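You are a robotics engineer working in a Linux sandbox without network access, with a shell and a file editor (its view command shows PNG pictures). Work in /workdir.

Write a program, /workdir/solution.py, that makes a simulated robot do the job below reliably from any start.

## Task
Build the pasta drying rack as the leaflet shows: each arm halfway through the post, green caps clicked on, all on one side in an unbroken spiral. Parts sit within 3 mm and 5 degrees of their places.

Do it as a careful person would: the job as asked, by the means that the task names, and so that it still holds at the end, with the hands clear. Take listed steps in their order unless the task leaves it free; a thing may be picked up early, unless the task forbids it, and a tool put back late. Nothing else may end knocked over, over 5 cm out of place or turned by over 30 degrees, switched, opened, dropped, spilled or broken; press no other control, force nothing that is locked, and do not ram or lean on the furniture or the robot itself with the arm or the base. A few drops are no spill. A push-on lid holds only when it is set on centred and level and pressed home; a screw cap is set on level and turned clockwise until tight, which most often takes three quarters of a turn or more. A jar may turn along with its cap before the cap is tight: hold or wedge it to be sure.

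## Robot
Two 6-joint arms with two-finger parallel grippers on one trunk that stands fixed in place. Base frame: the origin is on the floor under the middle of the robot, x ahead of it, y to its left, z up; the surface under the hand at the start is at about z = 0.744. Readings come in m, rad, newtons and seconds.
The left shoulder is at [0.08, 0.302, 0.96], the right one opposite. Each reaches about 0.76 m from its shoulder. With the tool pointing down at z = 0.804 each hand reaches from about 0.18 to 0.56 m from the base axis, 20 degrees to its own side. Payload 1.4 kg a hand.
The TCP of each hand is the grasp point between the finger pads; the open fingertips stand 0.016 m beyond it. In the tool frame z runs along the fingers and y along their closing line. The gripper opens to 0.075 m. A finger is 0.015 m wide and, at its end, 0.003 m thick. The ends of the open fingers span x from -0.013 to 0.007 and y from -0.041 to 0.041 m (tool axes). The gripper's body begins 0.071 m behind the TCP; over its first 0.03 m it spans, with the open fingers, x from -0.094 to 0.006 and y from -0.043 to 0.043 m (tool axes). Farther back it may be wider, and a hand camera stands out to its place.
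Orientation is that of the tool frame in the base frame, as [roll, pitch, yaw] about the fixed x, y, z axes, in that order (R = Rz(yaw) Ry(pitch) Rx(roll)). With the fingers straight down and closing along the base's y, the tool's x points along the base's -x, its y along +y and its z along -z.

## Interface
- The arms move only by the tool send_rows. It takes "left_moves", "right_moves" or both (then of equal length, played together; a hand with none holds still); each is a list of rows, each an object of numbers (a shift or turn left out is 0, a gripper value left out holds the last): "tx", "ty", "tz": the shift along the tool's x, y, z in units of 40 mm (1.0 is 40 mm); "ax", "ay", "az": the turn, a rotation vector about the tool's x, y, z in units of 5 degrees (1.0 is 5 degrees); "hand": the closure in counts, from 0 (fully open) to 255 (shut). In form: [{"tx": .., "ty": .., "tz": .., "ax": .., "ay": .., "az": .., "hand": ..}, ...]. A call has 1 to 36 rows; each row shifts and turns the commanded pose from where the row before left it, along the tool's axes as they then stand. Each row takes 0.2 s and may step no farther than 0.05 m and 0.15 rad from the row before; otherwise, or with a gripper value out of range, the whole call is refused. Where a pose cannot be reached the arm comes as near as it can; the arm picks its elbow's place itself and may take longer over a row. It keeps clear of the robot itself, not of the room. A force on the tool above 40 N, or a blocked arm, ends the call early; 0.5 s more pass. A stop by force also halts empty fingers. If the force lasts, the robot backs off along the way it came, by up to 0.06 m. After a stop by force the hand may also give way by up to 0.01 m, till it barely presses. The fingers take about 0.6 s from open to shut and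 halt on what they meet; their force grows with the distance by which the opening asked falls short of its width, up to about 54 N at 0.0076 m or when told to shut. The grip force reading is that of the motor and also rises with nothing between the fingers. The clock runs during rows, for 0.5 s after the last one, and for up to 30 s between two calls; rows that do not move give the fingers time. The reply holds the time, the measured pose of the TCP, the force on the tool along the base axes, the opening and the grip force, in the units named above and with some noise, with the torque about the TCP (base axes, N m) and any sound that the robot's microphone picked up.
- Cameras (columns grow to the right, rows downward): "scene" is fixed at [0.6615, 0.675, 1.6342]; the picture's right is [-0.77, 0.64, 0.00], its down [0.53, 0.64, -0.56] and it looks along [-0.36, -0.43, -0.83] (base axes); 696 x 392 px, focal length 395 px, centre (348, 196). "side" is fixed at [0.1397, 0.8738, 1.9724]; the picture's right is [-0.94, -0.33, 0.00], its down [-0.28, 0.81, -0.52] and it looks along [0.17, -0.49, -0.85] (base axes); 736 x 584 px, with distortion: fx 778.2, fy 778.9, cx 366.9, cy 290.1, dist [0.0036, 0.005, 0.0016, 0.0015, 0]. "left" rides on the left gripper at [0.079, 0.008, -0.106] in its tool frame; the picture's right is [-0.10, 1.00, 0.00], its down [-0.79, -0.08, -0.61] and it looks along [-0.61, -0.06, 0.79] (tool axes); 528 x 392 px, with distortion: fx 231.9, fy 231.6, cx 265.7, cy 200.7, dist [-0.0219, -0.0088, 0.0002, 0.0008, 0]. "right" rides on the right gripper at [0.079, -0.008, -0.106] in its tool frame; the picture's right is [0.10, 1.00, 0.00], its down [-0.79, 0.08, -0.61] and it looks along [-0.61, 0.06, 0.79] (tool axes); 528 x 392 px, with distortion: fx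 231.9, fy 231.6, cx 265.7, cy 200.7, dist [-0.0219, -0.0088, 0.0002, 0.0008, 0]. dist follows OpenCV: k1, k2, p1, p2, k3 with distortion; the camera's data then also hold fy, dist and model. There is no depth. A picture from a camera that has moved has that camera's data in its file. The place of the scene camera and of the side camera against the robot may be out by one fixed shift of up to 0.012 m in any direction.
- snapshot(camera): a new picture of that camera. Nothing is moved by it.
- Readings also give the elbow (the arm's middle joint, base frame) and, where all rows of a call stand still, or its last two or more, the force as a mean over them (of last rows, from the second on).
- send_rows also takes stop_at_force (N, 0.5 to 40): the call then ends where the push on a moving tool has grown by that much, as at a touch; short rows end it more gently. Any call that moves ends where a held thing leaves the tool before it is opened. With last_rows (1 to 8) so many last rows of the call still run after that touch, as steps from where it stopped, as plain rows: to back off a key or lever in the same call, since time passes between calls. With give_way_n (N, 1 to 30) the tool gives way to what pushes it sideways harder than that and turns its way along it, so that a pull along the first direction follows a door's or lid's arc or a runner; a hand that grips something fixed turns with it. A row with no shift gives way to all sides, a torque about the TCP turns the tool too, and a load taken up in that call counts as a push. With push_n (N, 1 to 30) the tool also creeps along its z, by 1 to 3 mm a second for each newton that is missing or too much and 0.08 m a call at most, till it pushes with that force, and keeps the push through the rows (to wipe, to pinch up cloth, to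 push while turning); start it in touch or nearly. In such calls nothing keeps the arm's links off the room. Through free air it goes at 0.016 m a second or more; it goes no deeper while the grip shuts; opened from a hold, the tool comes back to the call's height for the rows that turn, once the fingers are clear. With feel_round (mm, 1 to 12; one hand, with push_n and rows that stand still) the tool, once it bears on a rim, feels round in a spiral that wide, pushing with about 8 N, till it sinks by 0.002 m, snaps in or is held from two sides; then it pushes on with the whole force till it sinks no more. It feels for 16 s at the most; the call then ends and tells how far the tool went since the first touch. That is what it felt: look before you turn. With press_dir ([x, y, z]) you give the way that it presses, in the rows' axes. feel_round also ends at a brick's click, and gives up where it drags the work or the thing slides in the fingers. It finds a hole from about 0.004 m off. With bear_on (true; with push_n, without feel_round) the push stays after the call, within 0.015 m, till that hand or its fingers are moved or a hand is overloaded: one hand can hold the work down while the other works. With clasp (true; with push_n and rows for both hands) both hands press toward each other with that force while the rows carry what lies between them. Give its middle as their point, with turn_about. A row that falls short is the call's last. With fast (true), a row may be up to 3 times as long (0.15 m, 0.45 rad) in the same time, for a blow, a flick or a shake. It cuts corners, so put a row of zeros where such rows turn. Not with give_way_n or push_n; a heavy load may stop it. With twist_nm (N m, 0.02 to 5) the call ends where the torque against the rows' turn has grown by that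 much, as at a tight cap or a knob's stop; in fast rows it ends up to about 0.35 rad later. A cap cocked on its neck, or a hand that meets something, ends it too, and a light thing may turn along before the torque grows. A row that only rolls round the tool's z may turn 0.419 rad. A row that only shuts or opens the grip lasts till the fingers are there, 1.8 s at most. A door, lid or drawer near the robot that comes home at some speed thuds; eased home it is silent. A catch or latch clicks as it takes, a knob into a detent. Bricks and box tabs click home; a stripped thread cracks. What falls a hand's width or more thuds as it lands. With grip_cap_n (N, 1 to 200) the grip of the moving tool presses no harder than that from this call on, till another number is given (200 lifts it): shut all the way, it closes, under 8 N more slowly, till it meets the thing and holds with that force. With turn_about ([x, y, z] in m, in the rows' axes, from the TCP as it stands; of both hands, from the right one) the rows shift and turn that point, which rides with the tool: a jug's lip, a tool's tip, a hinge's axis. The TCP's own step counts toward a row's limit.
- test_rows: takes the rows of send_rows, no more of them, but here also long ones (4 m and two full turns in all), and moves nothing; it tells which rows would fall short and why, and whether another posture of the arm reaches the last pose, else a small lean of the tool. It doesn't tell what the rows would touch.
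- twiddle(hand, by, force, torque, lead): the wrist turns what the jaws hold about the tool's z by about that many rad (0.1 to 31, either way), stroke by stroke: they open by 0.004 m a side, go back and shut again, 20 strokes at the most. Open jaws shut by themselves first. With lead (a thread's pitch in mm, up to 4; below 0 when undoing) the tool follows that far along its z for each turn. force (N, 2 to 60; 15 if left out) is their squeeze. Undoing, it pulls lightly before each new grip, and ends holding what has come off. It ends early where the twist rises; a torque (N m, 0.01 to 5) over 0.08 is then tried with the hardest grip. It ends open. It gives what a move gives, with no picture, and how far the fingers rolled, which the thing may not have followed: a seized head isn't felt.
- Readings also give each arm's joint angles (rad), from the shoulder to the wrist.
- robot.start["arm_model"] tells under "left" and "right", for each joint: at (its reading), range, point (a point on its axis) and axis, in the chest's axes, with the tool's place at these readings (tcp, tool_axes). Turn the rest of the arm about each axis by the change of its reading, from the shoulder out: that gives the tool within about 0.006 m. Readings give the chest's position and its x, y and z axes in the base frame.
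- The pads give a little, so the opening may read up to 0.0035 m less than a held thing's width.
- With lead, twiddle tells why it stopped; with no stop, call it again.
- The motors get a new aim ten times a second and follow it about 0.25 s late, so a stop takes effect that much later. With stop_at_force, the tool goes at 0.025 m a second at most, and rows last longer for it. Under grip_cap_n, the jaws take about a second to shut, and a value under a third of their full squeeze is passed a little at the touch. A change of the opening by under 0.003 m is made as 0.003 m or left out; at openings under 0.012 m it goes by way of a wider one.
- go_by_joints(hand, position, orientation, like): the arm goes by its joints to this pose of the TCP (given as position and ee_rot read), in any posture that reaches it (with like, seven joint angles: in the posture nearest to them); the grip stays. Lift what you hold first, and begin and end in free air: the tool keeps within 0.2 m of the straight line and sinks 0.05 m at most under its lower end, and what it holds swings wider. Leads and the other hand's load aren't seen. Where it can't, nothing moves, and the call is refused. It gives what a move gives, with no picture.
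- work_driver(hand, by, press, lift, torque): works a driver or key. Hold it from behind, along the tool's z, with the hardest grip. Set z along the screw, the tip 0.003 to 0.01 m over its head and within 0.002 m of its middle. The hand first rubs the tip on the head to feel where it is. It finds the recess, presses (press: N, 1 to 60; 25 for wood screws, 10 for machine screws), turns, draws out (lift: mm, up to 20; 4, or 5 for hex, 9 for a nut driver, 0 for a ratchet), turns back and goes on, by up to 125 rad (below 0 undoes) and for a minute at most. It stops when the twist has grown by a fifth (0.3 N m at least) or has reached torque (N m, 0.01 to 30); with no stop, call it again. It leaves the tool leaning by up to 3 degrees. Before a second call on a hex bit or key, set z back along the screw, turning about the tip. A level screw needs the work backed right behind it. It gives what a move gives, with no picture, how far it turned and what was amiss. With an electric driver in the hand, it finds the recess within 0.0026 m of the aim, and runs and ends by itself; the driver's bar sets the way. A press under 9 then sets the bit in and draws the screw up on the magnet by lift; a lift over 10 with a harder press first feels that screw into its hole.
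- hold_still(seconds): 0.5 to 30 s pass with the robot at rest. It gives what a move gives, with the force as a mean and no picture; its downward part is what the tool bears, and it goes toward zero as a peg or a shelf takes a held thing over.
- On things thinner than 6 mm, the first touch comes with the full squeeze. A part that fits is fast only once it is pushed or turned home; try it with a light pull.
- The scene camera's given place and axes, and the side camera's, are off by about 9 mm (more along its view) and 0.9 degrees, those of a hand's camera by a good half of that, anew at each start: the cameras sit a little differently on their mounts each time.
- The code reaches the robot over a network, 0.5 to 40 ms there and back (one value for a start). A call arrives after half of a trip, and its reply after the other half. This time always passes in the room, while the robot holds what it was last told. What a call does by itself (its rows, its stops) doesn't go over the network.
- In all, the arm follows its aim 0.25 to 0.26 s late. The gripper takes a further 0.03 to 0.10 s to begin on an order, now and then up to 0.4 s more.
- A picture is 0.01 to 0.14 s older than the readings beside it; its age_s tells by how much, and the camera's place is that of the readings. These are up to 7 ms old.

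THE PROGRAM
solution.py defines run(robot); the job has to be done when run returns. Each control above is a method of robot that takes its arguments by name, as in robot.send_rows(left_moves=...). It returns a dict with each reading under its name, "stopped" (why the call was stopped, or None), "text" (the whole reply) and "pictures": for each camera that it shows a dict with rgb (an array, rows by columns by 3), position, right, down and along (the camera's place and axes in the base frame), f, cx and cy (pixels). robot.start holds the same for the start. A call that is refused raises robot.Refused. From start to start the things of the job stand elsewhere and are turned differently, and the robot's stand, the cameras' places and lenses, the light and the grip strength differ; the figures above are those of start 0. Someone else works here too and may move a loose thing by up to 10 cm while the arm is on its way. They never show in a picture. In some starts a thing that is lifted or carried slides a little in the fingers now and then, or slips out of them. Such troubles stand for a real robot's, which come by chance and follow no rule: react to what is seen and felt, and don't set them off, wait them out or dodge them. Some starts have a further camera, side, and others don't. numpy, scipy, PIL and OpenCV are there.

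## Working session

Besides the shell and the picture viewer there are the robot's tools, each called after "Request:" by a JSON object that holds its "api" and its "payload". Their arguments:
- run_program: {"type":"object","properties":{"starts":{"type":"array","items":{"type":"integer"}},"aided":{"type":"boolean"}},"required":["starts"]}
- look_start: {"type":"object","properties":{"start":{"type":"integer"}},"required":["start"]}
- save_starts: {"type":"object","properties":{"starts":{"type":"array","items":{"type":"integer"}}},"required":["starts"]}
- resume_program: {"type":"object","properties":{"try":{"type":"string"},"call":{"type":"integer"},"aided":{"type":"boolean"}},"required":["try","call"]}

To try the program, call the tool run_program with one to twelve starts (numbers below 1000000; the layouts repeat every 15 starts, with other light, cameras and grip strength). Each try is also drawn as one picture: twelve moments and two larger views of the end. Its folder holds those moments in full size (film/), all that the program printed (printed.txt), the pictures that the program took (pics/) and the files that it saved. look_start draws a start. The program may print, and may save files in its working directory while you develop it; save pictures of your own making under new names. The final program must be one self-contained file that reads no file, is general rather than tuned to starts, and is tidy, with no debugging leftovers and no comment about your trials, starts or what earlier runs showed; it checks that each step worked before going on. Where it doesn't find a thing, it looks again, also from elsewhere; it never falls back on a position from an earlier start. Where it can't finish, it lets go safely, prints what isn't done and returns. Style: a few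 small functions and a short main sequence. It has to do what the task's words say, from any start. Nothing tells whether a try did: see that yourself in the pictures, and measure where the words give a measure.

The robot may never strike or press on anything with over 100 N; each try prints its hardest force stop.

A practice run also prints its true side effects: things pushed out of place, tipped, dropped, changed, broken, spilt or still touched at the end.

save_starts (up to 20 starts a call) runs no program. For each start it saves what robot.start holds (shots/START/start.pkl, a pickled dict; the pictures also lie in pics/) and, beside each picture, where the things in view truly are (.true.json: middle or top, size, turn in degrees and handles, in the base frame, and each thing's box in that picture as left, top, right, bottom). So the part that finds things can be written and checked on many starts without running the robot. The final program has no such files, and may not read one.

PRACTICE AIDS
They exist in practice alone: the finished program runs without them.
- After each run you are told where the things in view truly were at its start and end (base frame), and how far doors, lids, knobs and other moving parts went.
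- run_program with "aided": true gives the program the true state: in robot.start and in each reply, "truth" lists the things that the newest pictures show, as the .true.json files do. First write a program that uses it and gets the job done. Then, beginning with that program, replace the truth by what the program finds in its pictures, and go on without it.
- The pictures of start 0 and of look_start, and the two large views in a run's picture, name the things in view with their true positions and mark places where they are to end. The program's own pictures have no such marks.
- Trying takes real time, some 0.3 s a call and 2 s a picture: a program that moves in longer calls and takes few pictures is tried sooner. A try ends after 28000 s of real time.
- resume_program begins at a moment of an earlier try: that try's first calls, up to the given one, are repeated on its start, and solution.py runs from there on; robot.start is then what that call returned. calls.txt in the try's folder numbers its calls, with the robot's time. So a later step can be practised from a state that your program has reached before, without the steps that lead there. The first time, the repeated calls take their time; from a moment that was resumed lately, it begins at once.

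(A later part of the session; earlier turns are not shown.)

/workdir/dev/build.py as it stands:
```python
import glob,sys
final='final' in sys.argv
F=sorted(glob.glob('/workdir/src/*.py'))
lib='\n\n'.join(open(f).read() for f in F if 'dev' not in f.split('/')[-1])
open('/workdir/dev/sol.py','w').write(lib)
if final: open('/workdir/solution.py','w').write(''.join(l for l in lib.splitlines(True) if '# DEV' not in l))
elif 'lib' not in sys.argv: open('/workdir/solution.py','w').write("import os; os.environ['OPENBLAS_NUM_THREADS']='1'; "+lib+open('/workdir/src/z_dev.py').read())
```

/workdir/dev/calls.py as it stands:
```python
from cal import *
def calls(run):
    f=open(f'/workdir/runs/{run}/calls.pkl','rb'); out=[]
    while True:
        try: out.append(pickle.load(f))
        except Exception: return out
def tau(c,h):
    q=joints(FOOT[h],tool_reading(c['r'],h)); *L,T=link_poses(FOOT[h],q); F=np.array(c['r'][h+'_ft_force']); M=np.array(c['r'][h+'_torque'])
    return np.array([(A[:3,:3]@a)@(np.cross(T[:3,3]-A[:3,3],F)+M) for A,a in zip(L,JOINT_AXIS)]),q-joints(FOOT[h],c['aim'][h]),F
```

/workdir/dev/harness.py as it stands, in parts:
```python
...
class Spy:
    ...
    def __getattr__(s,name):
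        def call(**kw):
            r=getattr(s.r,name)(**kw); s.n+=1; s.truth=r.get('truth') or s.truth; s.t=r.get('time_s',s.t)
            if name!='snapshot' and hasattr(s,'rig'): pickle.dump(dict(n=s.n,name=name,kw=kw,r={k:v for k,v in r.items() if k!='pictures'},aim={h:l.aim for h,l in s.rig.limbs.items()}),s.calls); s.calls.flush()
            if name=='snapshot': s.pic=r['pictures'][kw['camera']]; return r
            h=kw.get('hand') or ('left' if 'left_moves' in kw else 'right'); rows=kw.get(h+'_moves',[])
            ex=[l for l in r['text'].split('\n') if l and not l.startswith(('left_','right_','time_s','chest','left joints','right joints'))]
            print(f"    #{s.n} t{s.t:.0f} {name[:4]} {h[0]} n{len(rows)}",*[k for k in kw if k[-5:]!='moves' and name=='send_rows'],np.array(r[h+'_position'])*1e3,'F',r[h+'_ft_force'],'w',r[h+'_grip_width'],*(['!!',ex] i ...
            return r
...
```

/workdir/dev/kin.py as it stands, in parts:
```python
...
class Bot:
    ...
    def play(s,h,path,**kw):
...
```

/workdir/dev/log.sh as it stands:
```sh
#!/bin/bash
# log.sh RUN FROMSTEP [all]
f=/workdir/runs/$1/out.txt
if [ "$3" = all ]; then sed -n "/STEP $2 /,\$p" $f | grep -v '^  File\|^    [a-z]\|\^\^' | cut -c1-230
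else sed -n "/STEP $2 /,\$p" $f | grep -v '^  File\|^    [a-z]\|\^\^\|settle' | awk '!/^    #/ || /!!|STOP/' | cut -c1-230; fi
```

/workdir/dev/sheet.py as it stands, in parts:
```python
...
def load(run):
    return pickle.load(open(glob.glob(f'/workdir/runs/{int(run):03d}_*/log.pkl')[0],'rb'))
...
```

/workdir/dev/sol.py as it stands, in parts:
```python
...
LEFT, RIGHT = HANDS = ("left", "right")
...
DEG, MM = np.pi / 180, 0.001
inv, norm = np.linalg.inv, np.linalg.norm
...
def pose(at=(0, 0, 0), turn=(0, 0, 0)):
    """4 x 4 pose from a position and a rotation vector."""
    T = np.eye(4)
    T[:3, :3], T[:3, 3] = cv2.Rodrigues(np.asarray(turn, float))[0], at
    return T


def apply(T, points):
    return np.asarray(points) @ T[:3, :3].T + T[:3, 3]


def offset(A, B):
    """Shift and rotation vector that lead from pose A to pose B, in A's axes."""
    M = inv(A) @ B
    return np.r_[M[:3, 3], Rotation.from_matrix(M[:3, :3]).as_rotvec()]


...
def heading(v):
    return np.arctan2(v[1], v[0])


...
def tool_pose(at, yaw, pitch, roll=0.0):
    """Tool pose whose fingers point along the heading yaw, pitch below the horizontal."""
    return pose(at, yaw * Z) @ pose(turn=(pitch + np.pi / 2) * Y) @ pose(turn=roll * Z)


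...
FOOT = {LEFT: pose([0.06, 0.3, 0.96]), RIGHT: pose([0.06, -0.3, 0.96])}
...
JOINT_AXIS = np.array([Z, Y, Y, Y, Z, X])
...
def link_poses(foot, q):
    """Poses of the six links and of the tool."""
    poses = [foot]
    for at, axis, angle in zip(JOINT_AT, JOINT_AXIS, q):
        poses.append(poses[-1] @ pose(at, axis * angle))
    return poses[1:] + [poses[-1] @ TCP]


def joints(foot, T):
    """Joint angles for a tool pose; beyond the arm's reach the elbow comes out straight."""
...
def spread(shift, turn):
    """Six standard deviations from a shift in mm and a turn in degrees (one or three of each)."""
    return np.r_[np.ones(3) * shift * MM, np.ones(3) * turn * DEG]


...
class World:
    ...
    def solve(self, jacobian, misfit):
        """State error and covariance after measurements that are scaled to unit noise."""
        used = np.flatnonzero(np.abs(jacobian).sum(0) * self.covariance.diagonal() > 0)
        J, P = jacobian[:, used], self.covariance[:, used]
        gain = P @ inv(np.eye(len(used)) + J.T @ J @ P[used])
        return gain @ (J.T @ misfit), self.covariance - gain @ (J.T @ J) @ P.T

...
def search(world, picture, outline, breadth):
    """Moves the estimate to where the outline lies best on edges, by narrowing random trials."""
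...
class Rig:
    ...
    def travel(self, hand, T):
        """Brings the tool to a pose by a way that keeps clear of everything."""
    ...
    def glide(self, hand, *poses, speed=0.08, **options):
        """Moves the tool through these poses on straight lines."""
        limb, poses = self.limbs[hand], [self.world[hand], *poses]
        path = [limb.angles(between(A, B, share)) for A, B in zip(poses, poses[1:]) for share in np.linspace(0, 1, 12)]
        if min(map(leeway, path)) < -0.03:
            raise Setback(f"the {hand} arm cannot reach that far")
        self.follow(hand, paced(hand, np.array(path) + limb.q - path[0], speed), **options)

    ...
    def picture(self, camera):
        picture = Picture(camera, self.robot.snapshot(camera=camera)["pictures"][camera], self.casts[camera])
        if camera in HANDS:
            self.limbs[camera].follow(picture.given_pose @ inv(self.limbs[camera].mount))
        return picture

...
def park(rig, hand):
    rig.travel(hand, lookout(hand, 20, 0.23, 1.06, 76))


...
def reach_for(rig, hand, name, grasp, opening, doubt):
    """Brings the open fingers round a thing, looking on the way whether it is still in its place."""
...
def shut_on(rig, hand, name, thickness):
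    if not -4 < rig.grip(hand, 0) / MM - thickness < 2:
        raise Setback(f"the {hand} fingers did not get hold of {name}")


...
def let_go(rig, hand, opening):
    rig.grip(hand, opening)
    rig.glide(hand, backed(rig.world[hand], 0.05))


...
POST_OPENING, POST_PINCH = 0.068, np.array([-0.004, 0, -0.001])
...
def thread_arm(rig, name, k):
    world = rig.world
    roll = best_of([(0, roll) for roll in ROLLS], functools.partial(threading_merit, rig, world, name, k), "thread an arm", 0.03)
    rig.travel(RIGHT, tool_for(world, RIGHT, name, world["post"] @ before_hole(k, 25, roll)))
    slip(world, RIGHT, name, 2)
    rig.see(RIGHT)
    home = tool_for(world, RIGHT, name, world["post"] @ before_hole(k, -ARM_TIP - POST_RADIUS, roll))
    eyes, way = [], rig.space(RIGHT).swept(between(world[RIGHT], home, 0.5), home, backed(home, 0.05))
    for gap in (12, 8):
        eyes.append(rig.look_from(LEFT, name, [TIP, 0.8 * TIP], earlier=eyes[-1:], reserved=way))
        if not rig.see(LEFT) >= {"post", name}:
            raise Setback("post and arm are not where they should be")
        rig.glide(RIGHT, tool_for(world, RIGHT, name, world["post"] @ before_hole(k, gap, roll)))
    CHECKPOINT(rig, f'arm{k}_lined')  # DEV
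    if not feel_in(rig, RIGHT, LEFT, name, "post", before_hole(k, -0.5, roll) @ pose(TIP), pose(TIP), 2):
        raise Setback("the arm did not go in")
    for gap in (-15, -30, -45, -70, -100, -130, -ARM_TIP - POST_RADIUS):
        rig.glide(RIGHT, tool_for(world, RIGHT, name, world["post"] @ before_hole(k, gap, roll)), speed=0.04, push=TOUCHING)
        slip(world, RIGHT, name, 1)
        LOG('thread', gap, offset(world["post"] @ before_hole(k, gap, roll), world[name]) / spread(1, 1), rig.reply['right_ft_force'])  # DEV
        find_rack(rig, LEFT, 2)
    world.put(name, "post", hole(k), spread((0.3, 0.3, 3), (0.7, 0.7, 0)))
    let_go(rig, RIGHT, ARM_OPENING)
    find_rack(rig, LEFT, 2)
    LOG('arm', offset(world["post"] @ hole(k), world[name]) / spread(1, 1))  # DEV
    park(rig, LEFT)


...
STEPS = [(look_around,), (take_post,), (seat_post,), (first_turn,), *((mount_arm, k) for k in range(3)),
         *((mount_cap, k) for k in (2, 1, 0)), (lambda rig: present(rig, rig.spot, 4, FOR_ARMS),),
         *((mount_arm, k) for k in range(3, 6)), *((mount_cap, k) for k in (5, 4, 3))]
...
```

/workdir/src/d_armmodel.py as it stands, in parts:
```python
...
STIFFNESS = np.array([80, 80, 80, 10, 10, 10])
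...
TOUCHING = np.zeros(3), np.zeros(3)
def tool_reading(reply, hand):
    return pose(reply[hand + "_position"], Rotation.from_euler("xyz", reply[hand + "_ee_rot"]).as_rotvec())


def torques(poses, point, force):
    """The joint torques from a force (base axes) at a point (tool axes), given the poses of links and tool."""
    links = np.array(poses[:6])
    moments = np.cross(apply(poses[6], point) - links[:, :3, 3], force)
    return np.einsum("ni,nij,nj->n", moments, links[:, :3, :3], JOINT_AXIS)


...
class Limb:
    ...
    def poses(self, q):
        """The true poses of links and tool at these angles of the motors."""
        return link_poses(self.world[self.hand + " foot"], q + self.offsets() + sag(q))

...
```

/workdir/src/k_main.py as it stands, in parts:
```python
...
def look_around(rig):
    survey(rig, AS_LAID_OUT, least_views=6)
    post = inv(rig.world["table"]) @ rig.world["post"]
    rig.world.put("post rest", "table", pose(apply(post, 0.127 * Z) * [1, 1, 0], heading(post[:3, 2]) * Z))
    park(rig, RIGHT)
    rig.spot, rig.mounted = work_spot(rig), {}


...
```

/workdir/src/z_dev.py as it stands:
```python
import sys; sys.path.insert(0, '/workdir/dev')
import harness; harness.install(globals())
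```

Request:
{"api": "run_program", "payload": {"starts": [3,7,10], "aided": true}}

```text
start 3: the program ran to its end; ended at 94 s after 73 calls; force stops 0; side effects: none; picture: runs/017_start3/film.png
truly, at the start (base frame, m): drying rack base middle [0.483, 0.0, 0.755], turned -67.0 degrees; drying rack post middle [0.398, 0.228, 0.77], turned -104.0 degrees; drying rack arm middle [0.411, -0.216, 0.757], turned -94.0 degrees; drying rack arm middle [0.408, -0.26, 0.757], turned -94.0 degrees; drying rack arm middle [0.404, -0.304, 0.757], turned -94.0 degrees; drying rack arm middle [0.401, -0.35, 0.757], turned -94.0 degrees; drying rack arm middle [0.397, -0.394, 0.757], turned -94.0 degrees; drying rack arm middle [0.394, -0.439, 0.757], turned -94.0 degrees; arm end cap middle [0.496, 0.31, 0.748], turned -89.0 degrees; arm end cap middle [0.556, 0.324, 0.748], turned 138.0 degrees; arm end cap middle [0.304, 0.164, 0.748], turned 86.0 degrees; arm end cap middle [0.372, 0.407, 0.748], turned 28.0 degrees; arm end cap middle [0.443, 0.362, 0.748], turned -179.0 degrees; arm end cap middle [0.712, 0.296, 0.748], turned 152.0 degrees; dowel rest middle [0.406, -0.328, 0.747], turned -94.0 degrees; post rest middle [0.408, 0.225, 0.754], turned -104.0 degrees
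truly, at the end (base frame, m): drying rack base middle [0.482, 0.001, 0.755], turned -69.0 degrees; drying rack post middle [0.482, 0.001, 0.894], turned -160.0 degrees; drying rack arm middle [0.411, -0.216, 0.757], turned -94.0 degrees; drying rack arm middle [0.408, -0.26, 0.757], turned -94.0 degrees; drying rack arm middle [0.404, -0.304, 0.757], turned -94.0 degrees; drying rack arm middle [0.401, -0.35, 0.757], turned -94.0 degrees; drying rack arm middle [0.397, -0.394, 0.757], turned -94.0 degrees; drying rack arm middle [0.394, -0.439, 0.757], turned -94.0 degrees; arm end cap middle [0.496, 0.31, 0.748], turned -89.0 degrees; arm end cap middle [0.556, 0.324, 0.748], turned 138.0 degrees; arm end cap middle [0.304, 0.164, 0.748], turned 86.0 degrees; arm end cap middle [0.372, 0.407, 0.748], turned 28.0 degrees; arm end cap middle [0.443, 0.362, 0.748], turned -179.0 degrees; arm end cap middle [0.712, 0.296, 0.748], turned 152.0 degrees; post rest middle [0.408, 0.228, 0.754], turned -104.0 degrees; drying rack leaflet middle [0.756, 0.016, 0.87], turned -97.0 degrees
FAILED step 0 Setback('an arm was stopped on its way')

start 7: the program ran to its end; ended at 108 s after 97 calls; force stops 0; side effects: none; picture: runs/017_start7/film.png
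truly, at the start (base frame, m): drying rack base middle [0.601, -0.087, 0.763], turned 82.0 degrees; drying rack post middle [0.531, 0.155, 0.778], turned -88.0 degrees; drying rack arm middle [0.532, -0.264, 0.765], turned -88.0 degrees; drying rack arm middle [0.534, -0.309, 0.765], turned -88.0 degrees; drying rack arm middle [0.536, -0.353, 0.765], turned -88.0 degrees; drying rack arm middle [0.537, -0.399, 0.765], turned -88.0 degrees; drying rack arm middle [0.539, -0.443, 0.765], turned -88.0 degrees; drying rack arm middle [0.541, -0.488, 0.765], turned -88.0 degrees; arm end cap middle [0.611, 0.084, 0.756], turned -45.0 degrees; arm end cap middle [0.696, 0.256, 0.756], turned -148.0 degrees; arm end cap middle [0.613, 0.389, 0.756], turned 151.0 degrees; arm end cap middle [0.544, 0.243, 0.756], turned -66.0 degrees; arm end cap middle [0.426, 0.378, 0.756], turned 28.0 degrees; arm end cap middle [0.425, 0.26, 0.756], turned 36.0 degrees; brass grinder nut middle [0.493, -0.631, 0.754], turned -92.0 degrees; white burr ring middle [0.409, -0.722, 0.754], turned -92.0 degrees
truly, at the end (base frame, m): drying rack base middle [0.566, -0.066, 0.763], turned 86.0 degrees; drying rack post middle [0.566, -0.066, 0.902], turned -94.0 degrees; drying rack arm middle [0.532, -0.264, 0.765], turned -88.0 degrees; drying rack arm middle [0.534, -0.309, 0.765], turned -88.0 degrees; drying rack arm middle [0.536, -0.353, 0.765], turned -88.0 degrees; drying rack arm middle [0.537, -0.399, 0.765], turned -88.0 degrees; drying rack arm middle [0.539, -0.443, 0.765], turned -88.0 degrees; drying rack arm middle [0.541, -0.488, 0.765], turned -88.0 degrees; arm end cap middle [0.611, 0.084, 0.756], turned -45.0 degrees; arm end cap middle [0.696, 0.256, 0.756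], turned -148.0 degrees; arm end cap middle [0.613, 0.389, 0.756], turned 151.0 degrees; arm end cap middle [0.544, 0.243, 0.756], turned -66.0 degrees; arm end cap middle [0.426, 0.378, 0.756], turned 28.0 degrees; arm end cap middle [0.425, 0.26, 0.756], turned 36.0 degrees; dowel rest middle [0.541, -0.376, 0.755], turned -88.0 degrees; post rest middle [0.541, 0.155, 0.762], turned -88.0 degrees

start 10: the program ran to its end; ended at 111 s after 96 calls; force stops 0; side effects: none; picture: runs/017_start10/film.png
truly, at the start (base frame, m): drying rack base middle [0.493, -0.021, 0.761], turned -91.0 degrees; drying rack post middle [0.468, 0.266, 0.776], turned -76.0 degrees; drying rack arm middle [0.386, -0.198, 0.763], turned -77.0 degrees; drying rack arm middle [0.396, -0.242, 0.763], turned -77.0 degrees; drying rack arm middle [0.406, -0.285, 0.763], turned -77.0 degrees; drying rack arm middle [0.416, -0.33, 0.763], turned -77.0 degrees; drying rack arm middle [0.426, -0.373, 0.763], turned -77.0 degrees; drying rack arm middle [0.436, -0.417, 0.763], turned -77.0 degrees; arm end cap middle [0.652, 0.273, 0.754], turned -155.0 degrees; arm end cap middle [0.482, 0.384, 0.754], turned -31.0 degrees; arm end cap middle [0.362, 0.113, 0.754], turned -152.0 degrees; arm end cap middle [0.302, 0.12, 0.754], turned 20.0 degrees; arm end cap middle [0.426, 0.146, 0.754], turned -21.0 degrees; arm end cap middle [0.504, 0.156, 0.754], turned -161.0 degrees; dowel rest middle [0.415, -0.307, 0.753], turned -77.0 degrees; post rest middle [0.478, 0.268, 0.759], turned -76.0 degrees
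truly, at the end (base frame, m): drying rack base middle [0.462, -0.001, 0.761], turned -84.0 degrees; drying rack post middle [0.462, -0.001, 0.899], turned -84.0 degrees; drying rack arm middle [0.386, -0.198, 0.763], turned -77.0 degrees; drying rack arm middle [0.396, -0.242, 0.763], turned -77.0 degrees; drying rack arm middle [0.406, -0.285, 0.763], turned -77.0 degrees; drying rack arm middle [0.416, -0.33, 0.763], turned -77.0 degrees; drying rack arm middle [0.426, -0.373, 0.763], turned -77.0 degrees; drying rack arm middle [0.436, -0.417, 0.763], turned -77.0 degrees; arm end cap middle [0.652, 0.273, 0.754], turned -155.0 degrees; arm end cap middle [0.482, 0.384, 0.754], turned -31.0 degrees; arm end cap middle [0.362, 0.113, 0.754], turned -152.0 degrees; arm end cap middle [0.302, 0.12, 0.754], turned 20.0 degrees; arm end cap middle [0.426, 0.146, 0.754], turned -21.0 degrees; arm end cap middle [0.504, 0.156, 0.754], turned -161.0 degrees; dowel rest middle [0.415, -0.307, 0.753], turned -77.0 degrees; drying rack leaflet middle [0.762, 0.009, 0.875], turned -94.0 degrees
```

```bash
cd /workdir; for s in 3 7 10; do grep dab runs/017_start$s/out.txt;  dev/log.sh 017_start$s 9 | cut -c1-150 | grep -v see; done
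```

```text
   dab [ 0.3  0.2 -2.3] [ 0.3  2.1 -0.2] [-1.6 -9.2 15.4  1.9 -0.5 -0.7]
STEP 9 
0 hand -50.4 [0.483, 0.0, 0.755] -67.0 0 -157.0 0 F [-0.6  0.7 -0.4] M/10 [-1.7 -1.3 -0.1] 51.0
-10 hand -46.9 [0.483, 0.0, 0.755] -67.0 0 -155.0 0 F [-1.  -2.2 -1.4] M/10 [-1.2 -2.9  6.8] 50.6
-5 hand -42.1 [0.483, 0.0, 0.755] -66.0 0 -154.0 0 F [-1.3 -2.2 -0.3] M/10 [ 1.  -0.5  7.5] 50.3
0 hand -41.9 [0.483, 0.0, 0.755] -66.0 0 -154.0 0 F [ -9.2 -11.1   0.2] M/10 [ 6.3 -3.7 38.9] 50.5
15 hand -42.4 [0.483, 0.0, 0.755] -66.0 0 -154.0 0 F [-14.4 -51.3  -2.3] M/10 [ 25.5  -6.9 131.4] 50.5
fast back hand -70.7 [0.482, 0.001, 0.755] -69.0 0 -161.0 0 F [-80.2  -4.6   8.4] M/10 [ -3.1 -43.  172.7] 48.5
    #73 t94 send l n19 [489.5  39.7 926.3] F [-2.6, 0.6, 0.1] w 0.0675 !! ['left hand out of reach, approached as far as the arm can: row 2 (row 2: jo
Traceback (most recent call last):
<run_path>.Setback: an arm was stopped on its way
   dab [-0.8  0.1 -3. ] [-1.5  0.5  2.2] [ 2.3 -9.2 23.7  2.5  1.   0.2]
STEP 9 
0 hand -50.5 [0.601, -0.087, 0.763] 82.0 0 -98.0 0 F [-4.9  2.8 -0. ] M/10 [-2.4 -3.1  3.7] 52.5
-10 hand -47.4 [0.6, -0.086, 0.763] 82.0 0 -96.0 0 F [-7.4  2.7  1.7] M/10 [ 1.7 -0.8  9.3] 53.0
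-5 hand -42.8 [0.599, -0.086, 0.763] 83.0 0 -95.0 0 F [-5.8  1.1  0.9] M/10 [ 1.  -1.5  9.4] 52.3
0 hand -37.6 [0.599, -0.085, 0.763] 84.0 0 -95.0 0 F [-5.2  1.3  1.3] M/10 [1.2 0.5 7.3] 49.9
15 hand -23.2 [0.595, -0.087, 0.763] 89.0 0 -89.0 0 F [-1.  -1.5 -0.2] M/10 [ 0.1 -0.4  7.7] 50.3
fast back hand -49.8 [0.592, -0.084, 0.763] 84.0 0 -98.0 0 F [ 5.7 -0.9 -0.1] M/10 [ 1.1  3.9 -9.3] 48.5
0 hand -50.3 [0.592, -0.084, 0.763] 84.0 0 -97.0 0 F [-0.5  0.4 -0.3] M/10 [-1.3 -0.9  0.2] 53.0
-10 hand -47.8 [0.592, -0.085, 0.763] 85.0 0 -95.0 2 F [ 2.3 -3.3 -1.6] M/10 [-1.4 -1.7  4.8] 53.2
-5 hand -43.1 [0.592, -0.085, 0.763] 85.0 0 -95.0 2 F [-0.5 -1.3 -0.1] M/10 [0.6 0.4 6.4] 52.8
0 hand -39.0 [0.592, -0.086, 0.763] 86.0 0 -94.0 2 F [-1.  -1.7  0.6] M/10 [1.9 2.1 9.4] 53.0
15 hand -24.0 [0.589, -0.091, 0.763] 91.0 0 -88.0 2 F [ 0.7 -1.7 -0.4] M/10 [-0.4  1.   7.5] 53.2
fast back hand -50.7 [0.589, -0.088, 0.763] 88.0 0 -94.0 1 F [-1.4  3.8  0.3] M/10 [-1.  -0.1 -4.2] 53.1
0.01 hand -51.1 [0.587, -0.086, 0.763] 87.0 0 -94.0 2 F [-7.   7.2  1.9] M/10 [ 0.5 -0.1  0.5] 52.7
0.02 hand -51.5 [0.581, -0.08, 0.763] 86.0 0 -94.0 3 F [-9.5  8.   2.3] M/10 [ 0.5 -0.7  3.8] 53.2
0.04 hand -51.2 [0.566, -0.066, 0.763] 86.0 0 -94.0 3 F [-7.4  6.2  1.8] M/10 [ 0.2 -0.6  2.8] 52.7
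   dab [ 0.6 -0.2 -3.7] [-0.9  0.1  2.2] [ 1.3 -2.4 11.1  0.7  0.5  0.4]
STEP 9 
0 hand -51.1 [0.493, -0.021, 0.761] -91.0 0 -90.0 0 F [-0.6  0.1  0.2] M/10 [ 0.1 -0.1  0.7] 56.9
-10 hand -47.9 [0.493, -0.021, 0.761] -91.0 0 -89.0 0 F [-3.6 -0.3  1.9] M/10 [2.7 0.9 7.4] 57.8
-5 hand -43.6 [0.491, -0.022, 0.761] -89.0 0 -87.0 0 F [-3.3 -0.7  0.6] M/10 [ 0.1 -1.5  8.5] 57.5
0 hand -38.7 [0.49, -0.023, 0.761] -88.0 0 -86.0 0 F [-2.9 -0.1  0.5] M/10 [-0.3 -1.4  6.9] 56.2
15 hand -23.7 [0.488, -0.022, 0.761] -86.0 0 -84.0 0 F [-2.8 -0.2  1.3] M/10 [1.2 1.  6.2] 52.9
fast back hand -51.1 [0.485, -0.017, 0.761] -91.0 0 -93.0 0 F [0.6 2.9 1.4] M/10 [ 0.3  2.5 -6.1] 51.3
0 hand -52.7 [0.485, -0.017, 0.761] -91.0 0 -92.0 0 F [-0.7  0.1  0.6] M/10 [1.  0.4 0.8] 57.8
-10 hand -49.0 [0.484, -0.019, 0.761] -90.0 0 -89.0 1 F [ 2.1 -4.9 -0. ] M/10 [3.3 2.1 7.6] 57.7
-5 hand -44.7 [0.482, -0.023, 0.761] -87.0 0 -87.0 2 F [-0.8 -1.5  0.4] M/10 [1.5 0.5 8. ] 57.7
0 hand -40.2 [0.479, -0.026, 0.761] -84.0 0 -83.0 2 F [ 0.  -1.5  0.4] M/10 [1.7 1.1 7.7] 58.4
15 hand -26.2 [0.476, -0.032, 0.761] -79.0 0 -78.0 2 F [ 1.3 -1.4 -0.8] M/10 [-0.2 -0.9  8. ] 56.2
fast back hand -52.3 [0.479, -0.026, 0.761] -84.0 0 -85.0 1 F [1.  4.6 2.3] M/10 [ 4.1  3.7 -7.4] 51.6
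0.01 hand -52.8 [0.476, -0.023, 0.761] -85.0 0 -85.0 2 F [-4.7  6.7  4.9] M/10 [ 8.7  4.5 -0.3] 51.4
0.02 hand -53.3 [0.472, -0.018, 0.761] -86.0 0 -86.0 2 F [-5.7  7.1  5.5] M/10 [8.2 6.  1.6] 50.9
0.04 hand -51.6 [0.462, -0.001, 0.761] -84.0 0 -84.0 3 F [-5.7  7.2  4.7] M/10 [ 5.3  4.9 -1.6] 50.8
```

```bash
cd /workdir/dev; sed -i 's/apply(post, 0.127 \* Z)/apply(post, 0.132 * Z)/' ../src/k_main.py; python3 - <<'EOF'
from calls import *
for c in calls('017_start3')[-10:]: print(c['n'],joints(FOOT[LEFT],c['aim'][LEFT])/DEG,joints(FOOT[LEFT],tool_reading(c['r'],LEFT))/DEG,c['r']['left_ft_force'],c['r']['left_torque'])
print(c['r']['text'][:500])
st=pickle.load(open('/workdir/runs/017_start3/start.pkl','rb')); print(st['arm_model']['left'])
EOF
```

```text
58 [-29.92  31.97  39.71 -68.37 -20.49   3.53] [-29.57  31.88  40.02 -68.22 -20.63   3.55] [-0.2, -0.3, -0.8] [0.04, 0.0, 0.05]
60 [-32.02  32.39  41.32 -70.06 -13.42   2.75] [-31.19  31.85  41.11 -69.89 -15.54   3.08] [0.7, 3.2, 2.0] [0.15, 0.19, -0.58]
62 [-34.21  31.98  41.99 -70.45  -6.26   2.09] [-33.38  31.67  41.81 -70.72  -8.56   2.58] [2.8, 1.1, -0.1] [0.04, 0.16, -0.62]
64 [-36.44  31.79  42.2  -70.08   0.95   1.44] [-33.46  31.66  41.83 -70.74  -8.31   2.57] [2.6, 0.5, 0.1] [0.0, 0.07, -0.4]
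66 [-42.95  32.62  39.51 -68.04  22.37  -0.66] [-33.27  31.62  41.97 -70.89  -8.89   2.66] [1.5, -0.7, 0.0] [0.02, 0.02, -0.05]
68 [-29.59  32.92  39.64 -68.92 -20.9    3.78] [-22.82  36.    31.42 -62.47 -47.34   6.84] [-3.2, -1.6, 1.2] [-0.05, -0.02, 0.54]
70 [-29.59  32.92  39.64 -68.92 -20.9    3.78] [-22.47  36.12  31.26 -62.68 -49.01   7.24] [-1.1, 0.0, 0.5] [0.01, 0.09, 0.05]
71 [-16.76  30.87  39.48 -65.03 -54.95   8.6 ] [-12.57  38.23  18.38 -38.44 -79.95  23.5 ] [0.5, -0.7, -0.1] [0.01, -0.06, 0.04]
72 [-16.76  30.87  39.48 -65.03 -54.95   8.6 ] [-12.6   38.22  18.43 -38.64 -79.87  23.35] [1.5, -0.9, -1.0] [0.01, -0.03, 0.03]
73 [-27.46  27.11  50.35 -73.78 -22.86   3.4 ] [-12.28  41.65  -0.08  12.48 -85.79  61.8 ] [-2.6, 0.6, 0.1] [0.01, -0.02, 0.07]
time_s: 94.1
left_position: [0.4895, 0.0397, 0.9263]
left_ee_rot: [1.983, 1.422, 0.237]
left_ft_force: [-2.6, 0.6, 0.1]
left_torque: [0.01, -0.02, 0.07]
left_grip_width: 0.0675
left_grip_force: 0.1
left_joint angles: [0.215, 0.728, 0.0, 1.569, 0.218, 0.073, -1.079]
left_elbow: [0.251, 0.2578, 1.157]
left hand out of reach, approached as far as the arm can: row 2 (row 2: joint 5 at its end (1 is at the shoulder); short by 0.006 m and 0.105 rad)
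right_position: [0.376, 0.027, 0.8702]
right_ee_rot:
{'at': [0.49166, 0.20298, 0.0, 1.41721, 1.52228, 1.57446, 0.48904], 'range': [[-2.58309, 3.01942], [-1.53589, 2.05949], [0.0, 0.0], [0.03491, 3.05433], [-1.53589, 1.53589], [0.03491, 3.10669], [-2.05949, 2.05949]], 'point': [[0.06, 0.3, -0.0409], [0.0776, 0.2905, 0.0], [0.0776, 0.2905, 0.0], [0.1245, 0.2654, 0.2586], [0.3428, 0.1485, 0.3064], [0.3776, 0.1299, 0.2324], [0.3428, 0.1487, 0.1971]], 'axis': [[0.0, 0.0, -1.0], [0.4721, 0.8815, 0.0], [0.0, 0.0, 0.0], [0.4721, 0.8815, 0.0], [0.4721, 0.8815, 0.0], [0.8815, -0.4721, -0.0008], [-0.001, -0.0036, 1.0]], 'slides': [False, False, False, False, False, False, False], 'tcp': [0.2989, 0.1493, 0.0661], 'tool_axes': [[-1.0, 0.0027, -0.001], [0.0027, 1.0, 0.0036], [0.001, 0.0036, -1.0]]}
```

```bash
cd /workdir/dev; python3 - <<'EOF'
from calls import *
for c in calls('017_start3'):
    if c['n'] in(64,): print(c['r']['text'][:1100].replace('\n',' | '),len(c['kw']['left_moves']),c['r']['stopped'],list(c['r'].keys())[-6:])
for c in calls('017_start3')[-10:]: print(c['n'],c['r']['time_s'],len(c['kw']['left_moves']),c['r']['right_position'],c['r']['right_ft_force'])
EOF
ls ../runs/017_start3/film | head -20
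```

```text
time_s: 83.7 | left_position: [0.4835, -0.0063, 0.9115] | left_ee_rot: [2.468, 1.51, 1.738] | left_ft_force: [2.6, 0.5, 0.1] | left_torque: [0.0, 0.07, -0.4] | left_grip_width: 0.0367 | left_grip_force: 50.5 | left_joint angles: [0.583, 0.553, 0.0, 2.3, -1.234, 1.424, -0.045] | left_elbow: [0.192, 0.213, 1.185] | right_position: [0.376, 0.027, 0.8702] | right_ee_rot: [2.88, 0.925, -2.569] | right_ft_force: [-0.4, -1.0, 0.9] | right_torque: [-0.07, 0.01, -0.03] | right_grip_width: 0.075 | right_grip_force: 0.0 | right_joint angles: [0.749, 0.297, 0.0, 2.239, -0.34, 1.452, 0.106] | right_elbow: [0.1311, -0.2341, 1.2121] | left joints allow a turn about the tool's z of: [0.0, -2.094] | chest position: [-0.0001, 0.0001, 0.9599] | chest axes: [[1.0, 0.0, 0.0], [0.0, 1.0, -0.0001], [0.0, 0.0001, 1.0]] 5 None ['right_joint angles', 'right_elbow', "left joints allow a turn about the tool's z of", 'chest position', 'chest axes', 'truth']
58 79.1 2 [0.376, 0.027, 0.8702] [-1.5, -1.6, 0.9]
60 80.5 4 [0.376, 0.027, 0.8702] [-1.2, -0.3, -0.2]
62 82.1 5 [0.376, 0.027, 0.8702] [-0.8, -2.0, -0.6]
64 83.7 5 [0.376, 0.027, 0.8702] [-0.4, -1.0, 0.9]
66 86.3 10 [0.376, 0.027, 0.8702] [-1.2, -1.0, 1.2]
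68 87.9 5 [0.376, 0.027, 0.8702] [-0.4, -1.8, 0.5]
70 89.0 2 [0.376, 0.027, 0.8702] [-0.3, -1.9, 0.3]
71 91.2 8 [0.376, 0.027, 0.8702] [0.1, -1.6, 0.8]
72 92.2 2 [0.376, 0.027, 0.8702] [-0.8, -1.4, 1.4]
73 94.1 19 [0.376, 0.027, 0.8702] [-1.6, -0.8, 0.8]
00_0s.png
01_6s.png
02_12s.png
03_24s.png
04_30s.png
05_45s.png
06_50s.png
07_62s.png
08_67s.png
09_80s.png
10_86s.png
11_94s.png
```

```bash
cd /workdir/dev
cat > cfg.py <<'EOF'
def experiment(G,rig,spy,S):
    globals().update({k:v for k,v in G.items() if k[:2]!='__'}); w=rig.world
    for step,*a in STEPS[:3]: step(rig,*a)
    print('STEP 9 '); l=rig.limbs[LEFT]; park(rig,RIGHT)
    def log(tag):
        rig.picture('scene'); t={t['name'][-4:]:t for t in spy.truth}; P=l.poses(l.q); ax=np.array([T[:3,:3]@a for T,a in zip(P,JOINT_AXIS)])
        J=np.c_[np.array([torques(P,POST_PINCH,f) for f in np.eye(3)]).T,ax]; W=np.linalg.solve(J,(joints(FOOT[LEFT],l.aim)-l.q-l.lead-l.trim)*STIFFNESS)
        print(tag,'hand %.1f z %.0f'%(heading(w[LEFT][:3,2])/DEG,w[LEFT][2,3]/MM),t['base']['centre'],t['base']['yaw'],t['base']['tilt'],t['post']['centre'][2],t['post']['tilt'],'F',W[:3],'M/10',W[3:]*10)
    yaw=heading(w['post'][:3,3]-FOOT[LEFT][:3,3]); pinch=POST_PINCH-.004*Z
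    T=lambda a: tool_pose(at,yaw+a*DEG,15*DEG)@pose(-pinch)
    at=apply(w['post'],.095*Z)
    reach_for(rig,LEFT,'post',inv(w['post'])@T(-15),POST_OPENING,spread(1,.3)); shut_on(rig,LEFT,'post',38); log('0'); s=1
    for F in (2,4,6,6,8,8,10):
        rig.glide(LEFT,T(-8*s),push=TOUCHING); rig.glide(LEFT,T(15*s),push=(pinch,F*Z)); log(F)
        rig.glide(LEFT,T(15*s),push=TOUCHING); s=-s
    log('end'); let_go(rig,LEFT,POST_OPENING)
    if S==3:
        import re
        r=rig.limbs[RIGHT]; q0=np.array([-20,0,-20,0,0,0])*DEG
        rig.travel(RIGHT,r.poses(q0)[-1])
        def first(qs):
            Ts=[r.aim]+[link_poses(FOOT[RIGHT],q)[-1] for q in qs]
            rows=[dict(zip(("tx","ty","tz","ax","ay","az"),(offset(A,B)/np.repeat([.04,5*DEG],3)).tolist())) for A,B in zip(Ts,Ts[1:])]
            o=spy.r.test_rows(right_moves=rows); return o['text']
        out={}
        for j3 in (-85,-75,-65,-55,-40,0,50,70,85):
            for j5 in (-110,-55,0,55,110):
                for sg in (-1,1):
                    a=q0+np.array([0,0,0,j3,0,j5])*DEG
                    out[j3,j5,sg]=first(list(np.linspace(q0,a,11)[1:])+[a+np.eye(6)[4]*sg*x*DEG for x in range(5,90,5)])
        pickle=__import__('pickle'); pickle.dump(out,open('self.pkl','wb'))
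EOF
python3 build.py
```

```text
(no output)
```

Request:
{"api": "run_program", "payload": {"starts": [3,7,10], "aided": true}}

```text
start 3: the program ran to its end; ended at 129 s after 181 calls; force stops 0; side effects: rack post is still touched; picture: runs/018_start3/film.png
truly, at the start (base frame, m): drying rack base middle [0.483, 0.0, 0.755], turned -67.0 degrees; drying rack post middle [0.398, 0.228, 0.77], turned -104.0 degrees; drying rack arm middle [0.411, -0.216, 0.757], turned -94.0 degrees; drying rack arm middle [0.408, -0.26, 0.757], turned -94.0 degrees; drying rack arm middle [0.404, -0.304, 0.757], turned -94.0 degrees; drying rack arm middle [0.401, -0.35, 0.757], turned -94.0 degrees; drying rack arm middle [0.397, -0.394, 0.757], turned -94.0 degrees; drying rack arm middle [0.394, -0.439, 0.757], turned -94.0 degrees; arm end cap middle [0.496, 0.31, 0.748], turned -89.0 degrees; arm end cap middle [0.556, 0.324, 0.748], turned 138.0 degrees; arm end cap middle [0.304, 0.164, 0.748], turned 86.0 degrees; arm end cap middle [0.372, 0.407, 0.748], turned 28.0 degrees; arm end cap middle [0.443, 0.362, 0.748], turned -179.0 degrees; arm end cap middle [0.712, 0.296, 0.748], turned 152.0 degrees; dowel rest middle [0.406, -0.328, 0.747], turned -94.0 degrees; post rest middle [0.408, 0.225, 0.754], turned -104.0 degrees
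truly, at the end (base frame, m): drying rack base middle [0.465, 0.003, 0.755], turned -59.0 degrees; drying rack post middle [0.45, 0.028, 0.919], turned -132.0 degrees; drying rack arm middle [0.411, -0.216, 0.757], turned -94.0 degrees; drying rack arm middle [0.408, -0.26, 0.757], turned -94.0 degrees; drying rack arm middle [0.404, -0.304, 0.757], turned -94.0 degrees; drying rack arm middle [0.401, -0.35, 0.757], turned -94.0 degrees; drying rack arm middle [0.397, -0.394, 0.757], turned -94.0 degrees; drying rack arm middle [0.394, -0.439, 0.757], turned -94.0 degrees; arm end cap middle [0.496, 0.31, 0.748], turned -89.0 degrees; arm end cap middle [0.556, 0.324, 0.748], turned 138.0 degrees; arm end cap middle [0.304, 0.164, 0.748], turned 86.0 degrees; arm end cap middle [0.372, 0.407, 0.748], turned 28.0 degrees; arm end cap middle [0.443, 0.362, 0.748], turned -179.0 degrees; arm end cap middle [0.712, 0.296, 0.748], turned 152.0 degrees; post rest middle [0.408, 0.228, 0.754], turned -104.0 degrees; drying rack leaflet middle [0.756, 0.016, 0.87], turned -97.0 degrees

start 7: the program ran to its end; ended at 119 s after 94 calls; force stops 0; side effects: none; picture: runs/018_start7/film.png
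truly, at the start (base frame, m): drying rack base middle [0.601, -0.087, 0.763], turned 82.0 degrees; drying rack post middle [0.531, 0.155, 0.778], turned -88.0 degrees; drying rack arm middle [0.532, -0.264, 0.765], turned -88.0 degrees; drying rack arm middle [0.534, -0.309, 0.765], turned -88.0 degrees; drying rack arm middle [0.536, -0.353, 0.765], turned -88.0 degrees; drying rack arm middle [0.537, -0.399, 0.765], turned -88.0 degrees; drying rack arm middle [0.539, -0.443, 0.765], turned -88.0 degrees; drying rack arm middle [0.541, -0.488, 0.765], turned -88.0 degrees; arm end cap middle [0.611, 0.084, 0.756], turned -45.0 degrees; arm end cap middle [0.696, 0.256, 0.756], turned -148.0 degrees; arm end cap middle [0.613, 0.389, 0.756], turned 151.0 degrees; arm end cap middle [0.544, 0.243, 0.756], turned -66.0 degrees; arm end cap middle [0.426, 0.378, 0.756], turned 28.0 degrees; arm end cap middle [0.425, 0.26, 0.756], turned 36.0 degrees; brass grinder nut middle [0.493, -0.631, 0.754], turned -92.0 degrees; white burr ring middle [0.409, -0.722, 0.754], turned -92.0 degrees
truly, at the end (base frame, m): drying rack base middle [0.588, -0.087, 0.763], turned 97.0 degrees; drying rack post middle [0.588, -0.087, 0.902], turned -83.0 degrees; drying rack arm middle [0.532, -0.264, 0.765], turned -88.0 degrees; drying rack arm middle [0.534, -0.309, 0.765], turned -88.0 degrees; drying rack arm middle [0.536, -0.353, 0.765], turned -88.0 degrees; drying rack arm middle [0.537, -0.399, 0.765], turned -88.0 degrees; drying rack arm middle [0.539, -0.443, 0.765], turned -88.0 degrees; drying rack arm middle [0.541, -0.488, 0.765], turned -88.0 degrees; arm end cap middle [0.611, 0.084, 0.756], turned -45.0 degrees; arm end cap middle [0.696, 0.256, 0.756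], turned -148.0 degrees; arm end cap middle [0.613, 0.389, 0.756], turned 151.0 degrees; arm end cap middle [0.544, 0.243, 0.756], turned -66.0 degrees; arm end cap middle [0.426, 0.378, 0.756], turned 28.0 degrees; arm end cap middle [0.425, 0.26, 0.756], turned 36.0 degrees; post rest middle [0.541, 0.155, 0.762], turned -88.0 degrees; drying rack leaflet middle [0.832, -0.054, 0.878], turned -91.0 degrees

start 10: the program ran to its end; ended at 123 s after 94 calls; force stops 0; side effects: none; picture: runs/018_start10/film.png
truly, at the start (base frame, m): drying rack base middle [0.493, -0.021, 0.761], turned -91.0 degrees; drying rack post middle [0.468, 0.266, 0.776], turned -76.0 degrees; drying rack arm middle [0.386, -0.198, 0.763], turned -77.0 degrees; drying rack arm middle [0.396, -0.242, 0.763], turned -77.0 degrees; drying rack arm middle [0.406, -0.285, 0.763], turned -77.0 degrees; drying rack arm middle [0.416, -0.33, 0.763], turned -77.0 degrees; drying rack arm middle [0.426, -0.373, 0.763], turned -77.0 degrees; drying rack arm middle [0.436, -0.417, 0.763], turned -77.0 degrees; arm end cap middle [0.652, 0.273, 0.754], turned -155.0 degrees; arm end cap middle [0.482, 0.384, 0.754], turned -31.0 degrees; arm end cap middle [0.362, 0.113, 0.754], turned -152.0 degrees; arm end cap middle [0.302, 0.12, 0.754], turned 20.0 degrees; arm end cap middle [0.426, 0.146, 0.754], turned -21.0 degrees; arm end cap middle [0.504, 0.156, 0.754], turned -161.0 degrees; dowel rest middle [0.415, -0.307, 0.753], turned -77.0 degrees; post rest middle [0.478, 0.268, 0.759], turned -76.0 degrees
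truly, at the end (base frame, m): drying rack base middle [0.483, -0.02, 0.761], turned -79.0 degrees; drying rack post middle [0.483, -0.02, 0.899], turned -78.0 degrees; drying rack arm middle [0.386, -0.198, 0.763], turned -77.0 degrees; drying rack arm middle [0.396, -0.242, 0.763], turned -77.0 degrees; drying rack arm middle [0.406, -0.285, 0.763], turned -77.0 degrees; drying rack arm middle [0.416, -0.33, 0.763], turned -77.0 degrees; drying rack arm middle [0.426, -0.373, 0.763], turned -77.0 degrees; drying rack arm middle [0.436, -0.417, 0.763], turned -77.0 degrees; arm end cap middle [0.652, 0.273, 0.754], turned -155.0 degrees; arm end cap middle [0.482, 0.384, 0.754], turned -31.0 degrees; arm end cap middle [0.362, 0.113, 0.754], turned -152.0 degrees; arm end cap middle [0.302, 0.12, 0.754], turned 20.0 degrees; arm end cap middle [0.426, 0.146, 0.754], turned -21.0 degrees; arm end cap middle [0.504, 0.156, 0.754], turned -161.0 degrees; post rest middle [0.478, 0.265, 0.759], turned -76.0 degrees; drying rack leaflet middle [0.762, 0.009, 0.875], turned -94.0 degrees
```

```bash
cd /workdir; for s in 3 7 10; do dev/log.sh 018_start$s 9 | cut -c1-150 | grep -v see; done; python3 - <<'EOF'
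import pickle,re
o=pickle.load(open('/workdir/runs/018_start3/self.pkl','rb')); print(o[-85,0,1][:300]); print(o[0,0,1][:200])
for j3 in (-85,-75,-65,-55,-40,0,50,70,85):
    print(j3,[[ (int(m.group(1))-10)*5*sg if (m:=re.search(r'rows? (\d+)',o[j3,j5,sg])) else '' for sg in(-1,1)] for j5 in (-110,-55,0,55,110)])
EOF
```

```text
STEP 9 
0 hand -50.6 z 862 [0.485, -0.002, 0.755] -67.0 0 0.894 0 F [ 0.1  0.4 -0.1] M/10 [-1.1 -0.2 -0.8]
2 hand -22.0 z 863 [0.479, -0.001, 0.755] -62.0 0 0.894 0 F [-1.1 -1.7  0.9] M/10 [ 0.1 -3.5  6. ]
4 hand -49.4 z 864 [0.479, 0.007, 0.755] -71.0 0 0.895 0 F [0.6 1.3 2.4] M/10 [-4.4 -2.3 -4.4]
6 hand -21.7 z 868 [0.471, 0.0, 0.755] -60.0 0 0.897 0 F [ 0.9 -2.1  4.6] M/10 [0.6 0.2 4.7]
6 hand -48.8 z 868 [0.477, 0.015, 0.755] -74.0 0 0.898 1 F [ 0.  -0.1  5.4] M/10 [ 1.   0.2 -2.9]
8 hand -21.5 z 878 [0.468, 0.001, 0.755] -59.0 0 0.906 2 F [-1.1 -0.4  5.9] M/10 [-1.2 -0.7  3.2]
8 hand -49.7 z 881 [0.474, 0.013, 0.755] -74.0 0 0.909 2 F [-0.4  1.6  6.1] M/10 [ 0.7 -0.9 -3.6]
10 hand -20.7 z 901 [0.465, 0.003, 0.755] -59.0 0 0.93 2 F [-0.9 -0.1  8.5] M/10 [1.9 9.  1.5]
end hand -21.1 z 890 [0.465, 0.003, 0.755] -59.0 0 0.921 3 F [ 0.9  0.1 -3.8] M/10 [-1.5 -1.5 -0.6]
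STEP 9 
0 hand -51.4 z 872 [0.601, -0.087, 0.763] 82.0 0 0.902 0 F [-3.6  2.3 -0.2] M/10 [-3.4 -4.2  2. ]
2 hand -23.7 z 872 [0.594, -0.09, 0.763] 92.0 0 0.902 0 F [ 2.9 -4.3  1.3] M/10 [3.3 2.3 9.7]
4 hand -49.4 z 874 [0.596, -0.083, 0.763] 82.0 0 0.903 0 F [ 4.2 -0.8  3.1] M/10 [ 0.1  3.  -7.1]
6 hand -22.6 z 878 [0.589, -0.09, 0.763] 95.0 0 0.905 0 F [ 1.8 -1.9  4.5] M/10 [ 0.6 -0.6  4.6]
6 hand -50.1 z 877 [0.594, -0.078, 0.763] 82.0 0 0.906 0 F [-0.8  1.5  5.4] M/10 [-1.5 -0.8 -2.1]
8 hand -22.4 z 885 [0.588, -0.086, 0.763] 96.0 0 0.912 0 F [ 1.6 -2.3  6.6] M/10 [1.4 2.4 5.6]
8 hand -49.8 z 890 [0.595, -0.075, 0.763] 79.0 0 0.916 0 F [0.3 0.4 6.2] M/10 [ 0.2 -0.  -2.6]
10 hand -22.0 z 900 [0.588, -0.087, 0.763] 97.0 0 0.925 1 F [ 1.5 -2.1  7.2] M/10 [0.7 2.1 4.7]
end hand -22.1 z 895 [0.588, -0.087, 0.763] 97.0 0 0.925 1 F [ 0.6 -0.8 -2. ] M/10 [-0.5  1.5  2.9]
STEP 9 
0 hand -50.8 z 865 [0.493, -0.021, 0.761] -91.0 0 0.899 0 F [-1.1  1.1  1.2] M/10 [ 0.8  0.3 -0.2]
2 hand -24.2 z 866 [0.486, -0.027, 0.761] -81.0 0 0.899 0 F [ 1.3 -1.9  1.7] M/10 [0.8 1.6 6.6]
4 hand -49.8 z 868 [0.49, -0.015, 0.761] -93.0 0 0.9 0 F [4.8 0.5 3.2] M/10 [-0.9  3.9 -9.9]
6 hand -23.3 z 871 [0.484, -0.022, 0.761] -81.0 0 0.902 0 F [ 1.7 -2.5  4.3] M/10 [ 0.2 -0.1  5.6]
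6 hand -49.8 z 873 [0.49, -0.01, 0.761] -94.0 0 0.904 0 F [2.1 0.7 5.2] M/10 [-0.3  1.9 -6.8]
8 hand -22.5 z 879 [0.484, -0.019, 0.761] -80.0 0 0.91 0 F [ 0.4 -1.7  6.5] M/10 [-0.4  2.2  4.5]
8 hand -49.4 z 882 [0.492, -0.007, 0.761] -97.0 0 0.913 0 F [1.  0.2 7.2] M/10 [ 3.   2.7 -5.4]
10 hand -21.7 z 891 [0.483, -0.02, 0.761] -79.0 0 0.92 1 F [ 0.  -0.4  7.5] M/10 [-0.7  2.1  1.2]
end hand -22.2 z 886 [0.483, -0.02, 0.761] -79.0 0 0.921 1 F [-0.2  0.8 -1.4] M/10 [-1.3  2.5 -0.2]
every row is in reach
every row is in reach
-85 [['', ''], ['', ''], ['', ''], ['', ''], ['', '']]
-75 [['', ''], ['', ''], ['', ''], ['', ''], ['', '']]
-65 [['', ''], ['', ''], ['', ''], ['', ''], ['', '']]
-55 [['', ''], ['', ''], ['', ''], ['', ''], ['', '']]
-40 [['', ''], ['', ''], ['', ''], ['', ''], ['', '']]
0 [['', ''], ['', ''], ['', ''], ['', ''], ['', '']]
50 [['', ''], ['', ''], ['', ''], ['', ''], ['', '']]
70 [['', ''], ['', ''], ['', ''], ['', ''], ['', '']]
85 [['', ''], ['', ''], ['', ''], ['', ''], ['', '']]
```

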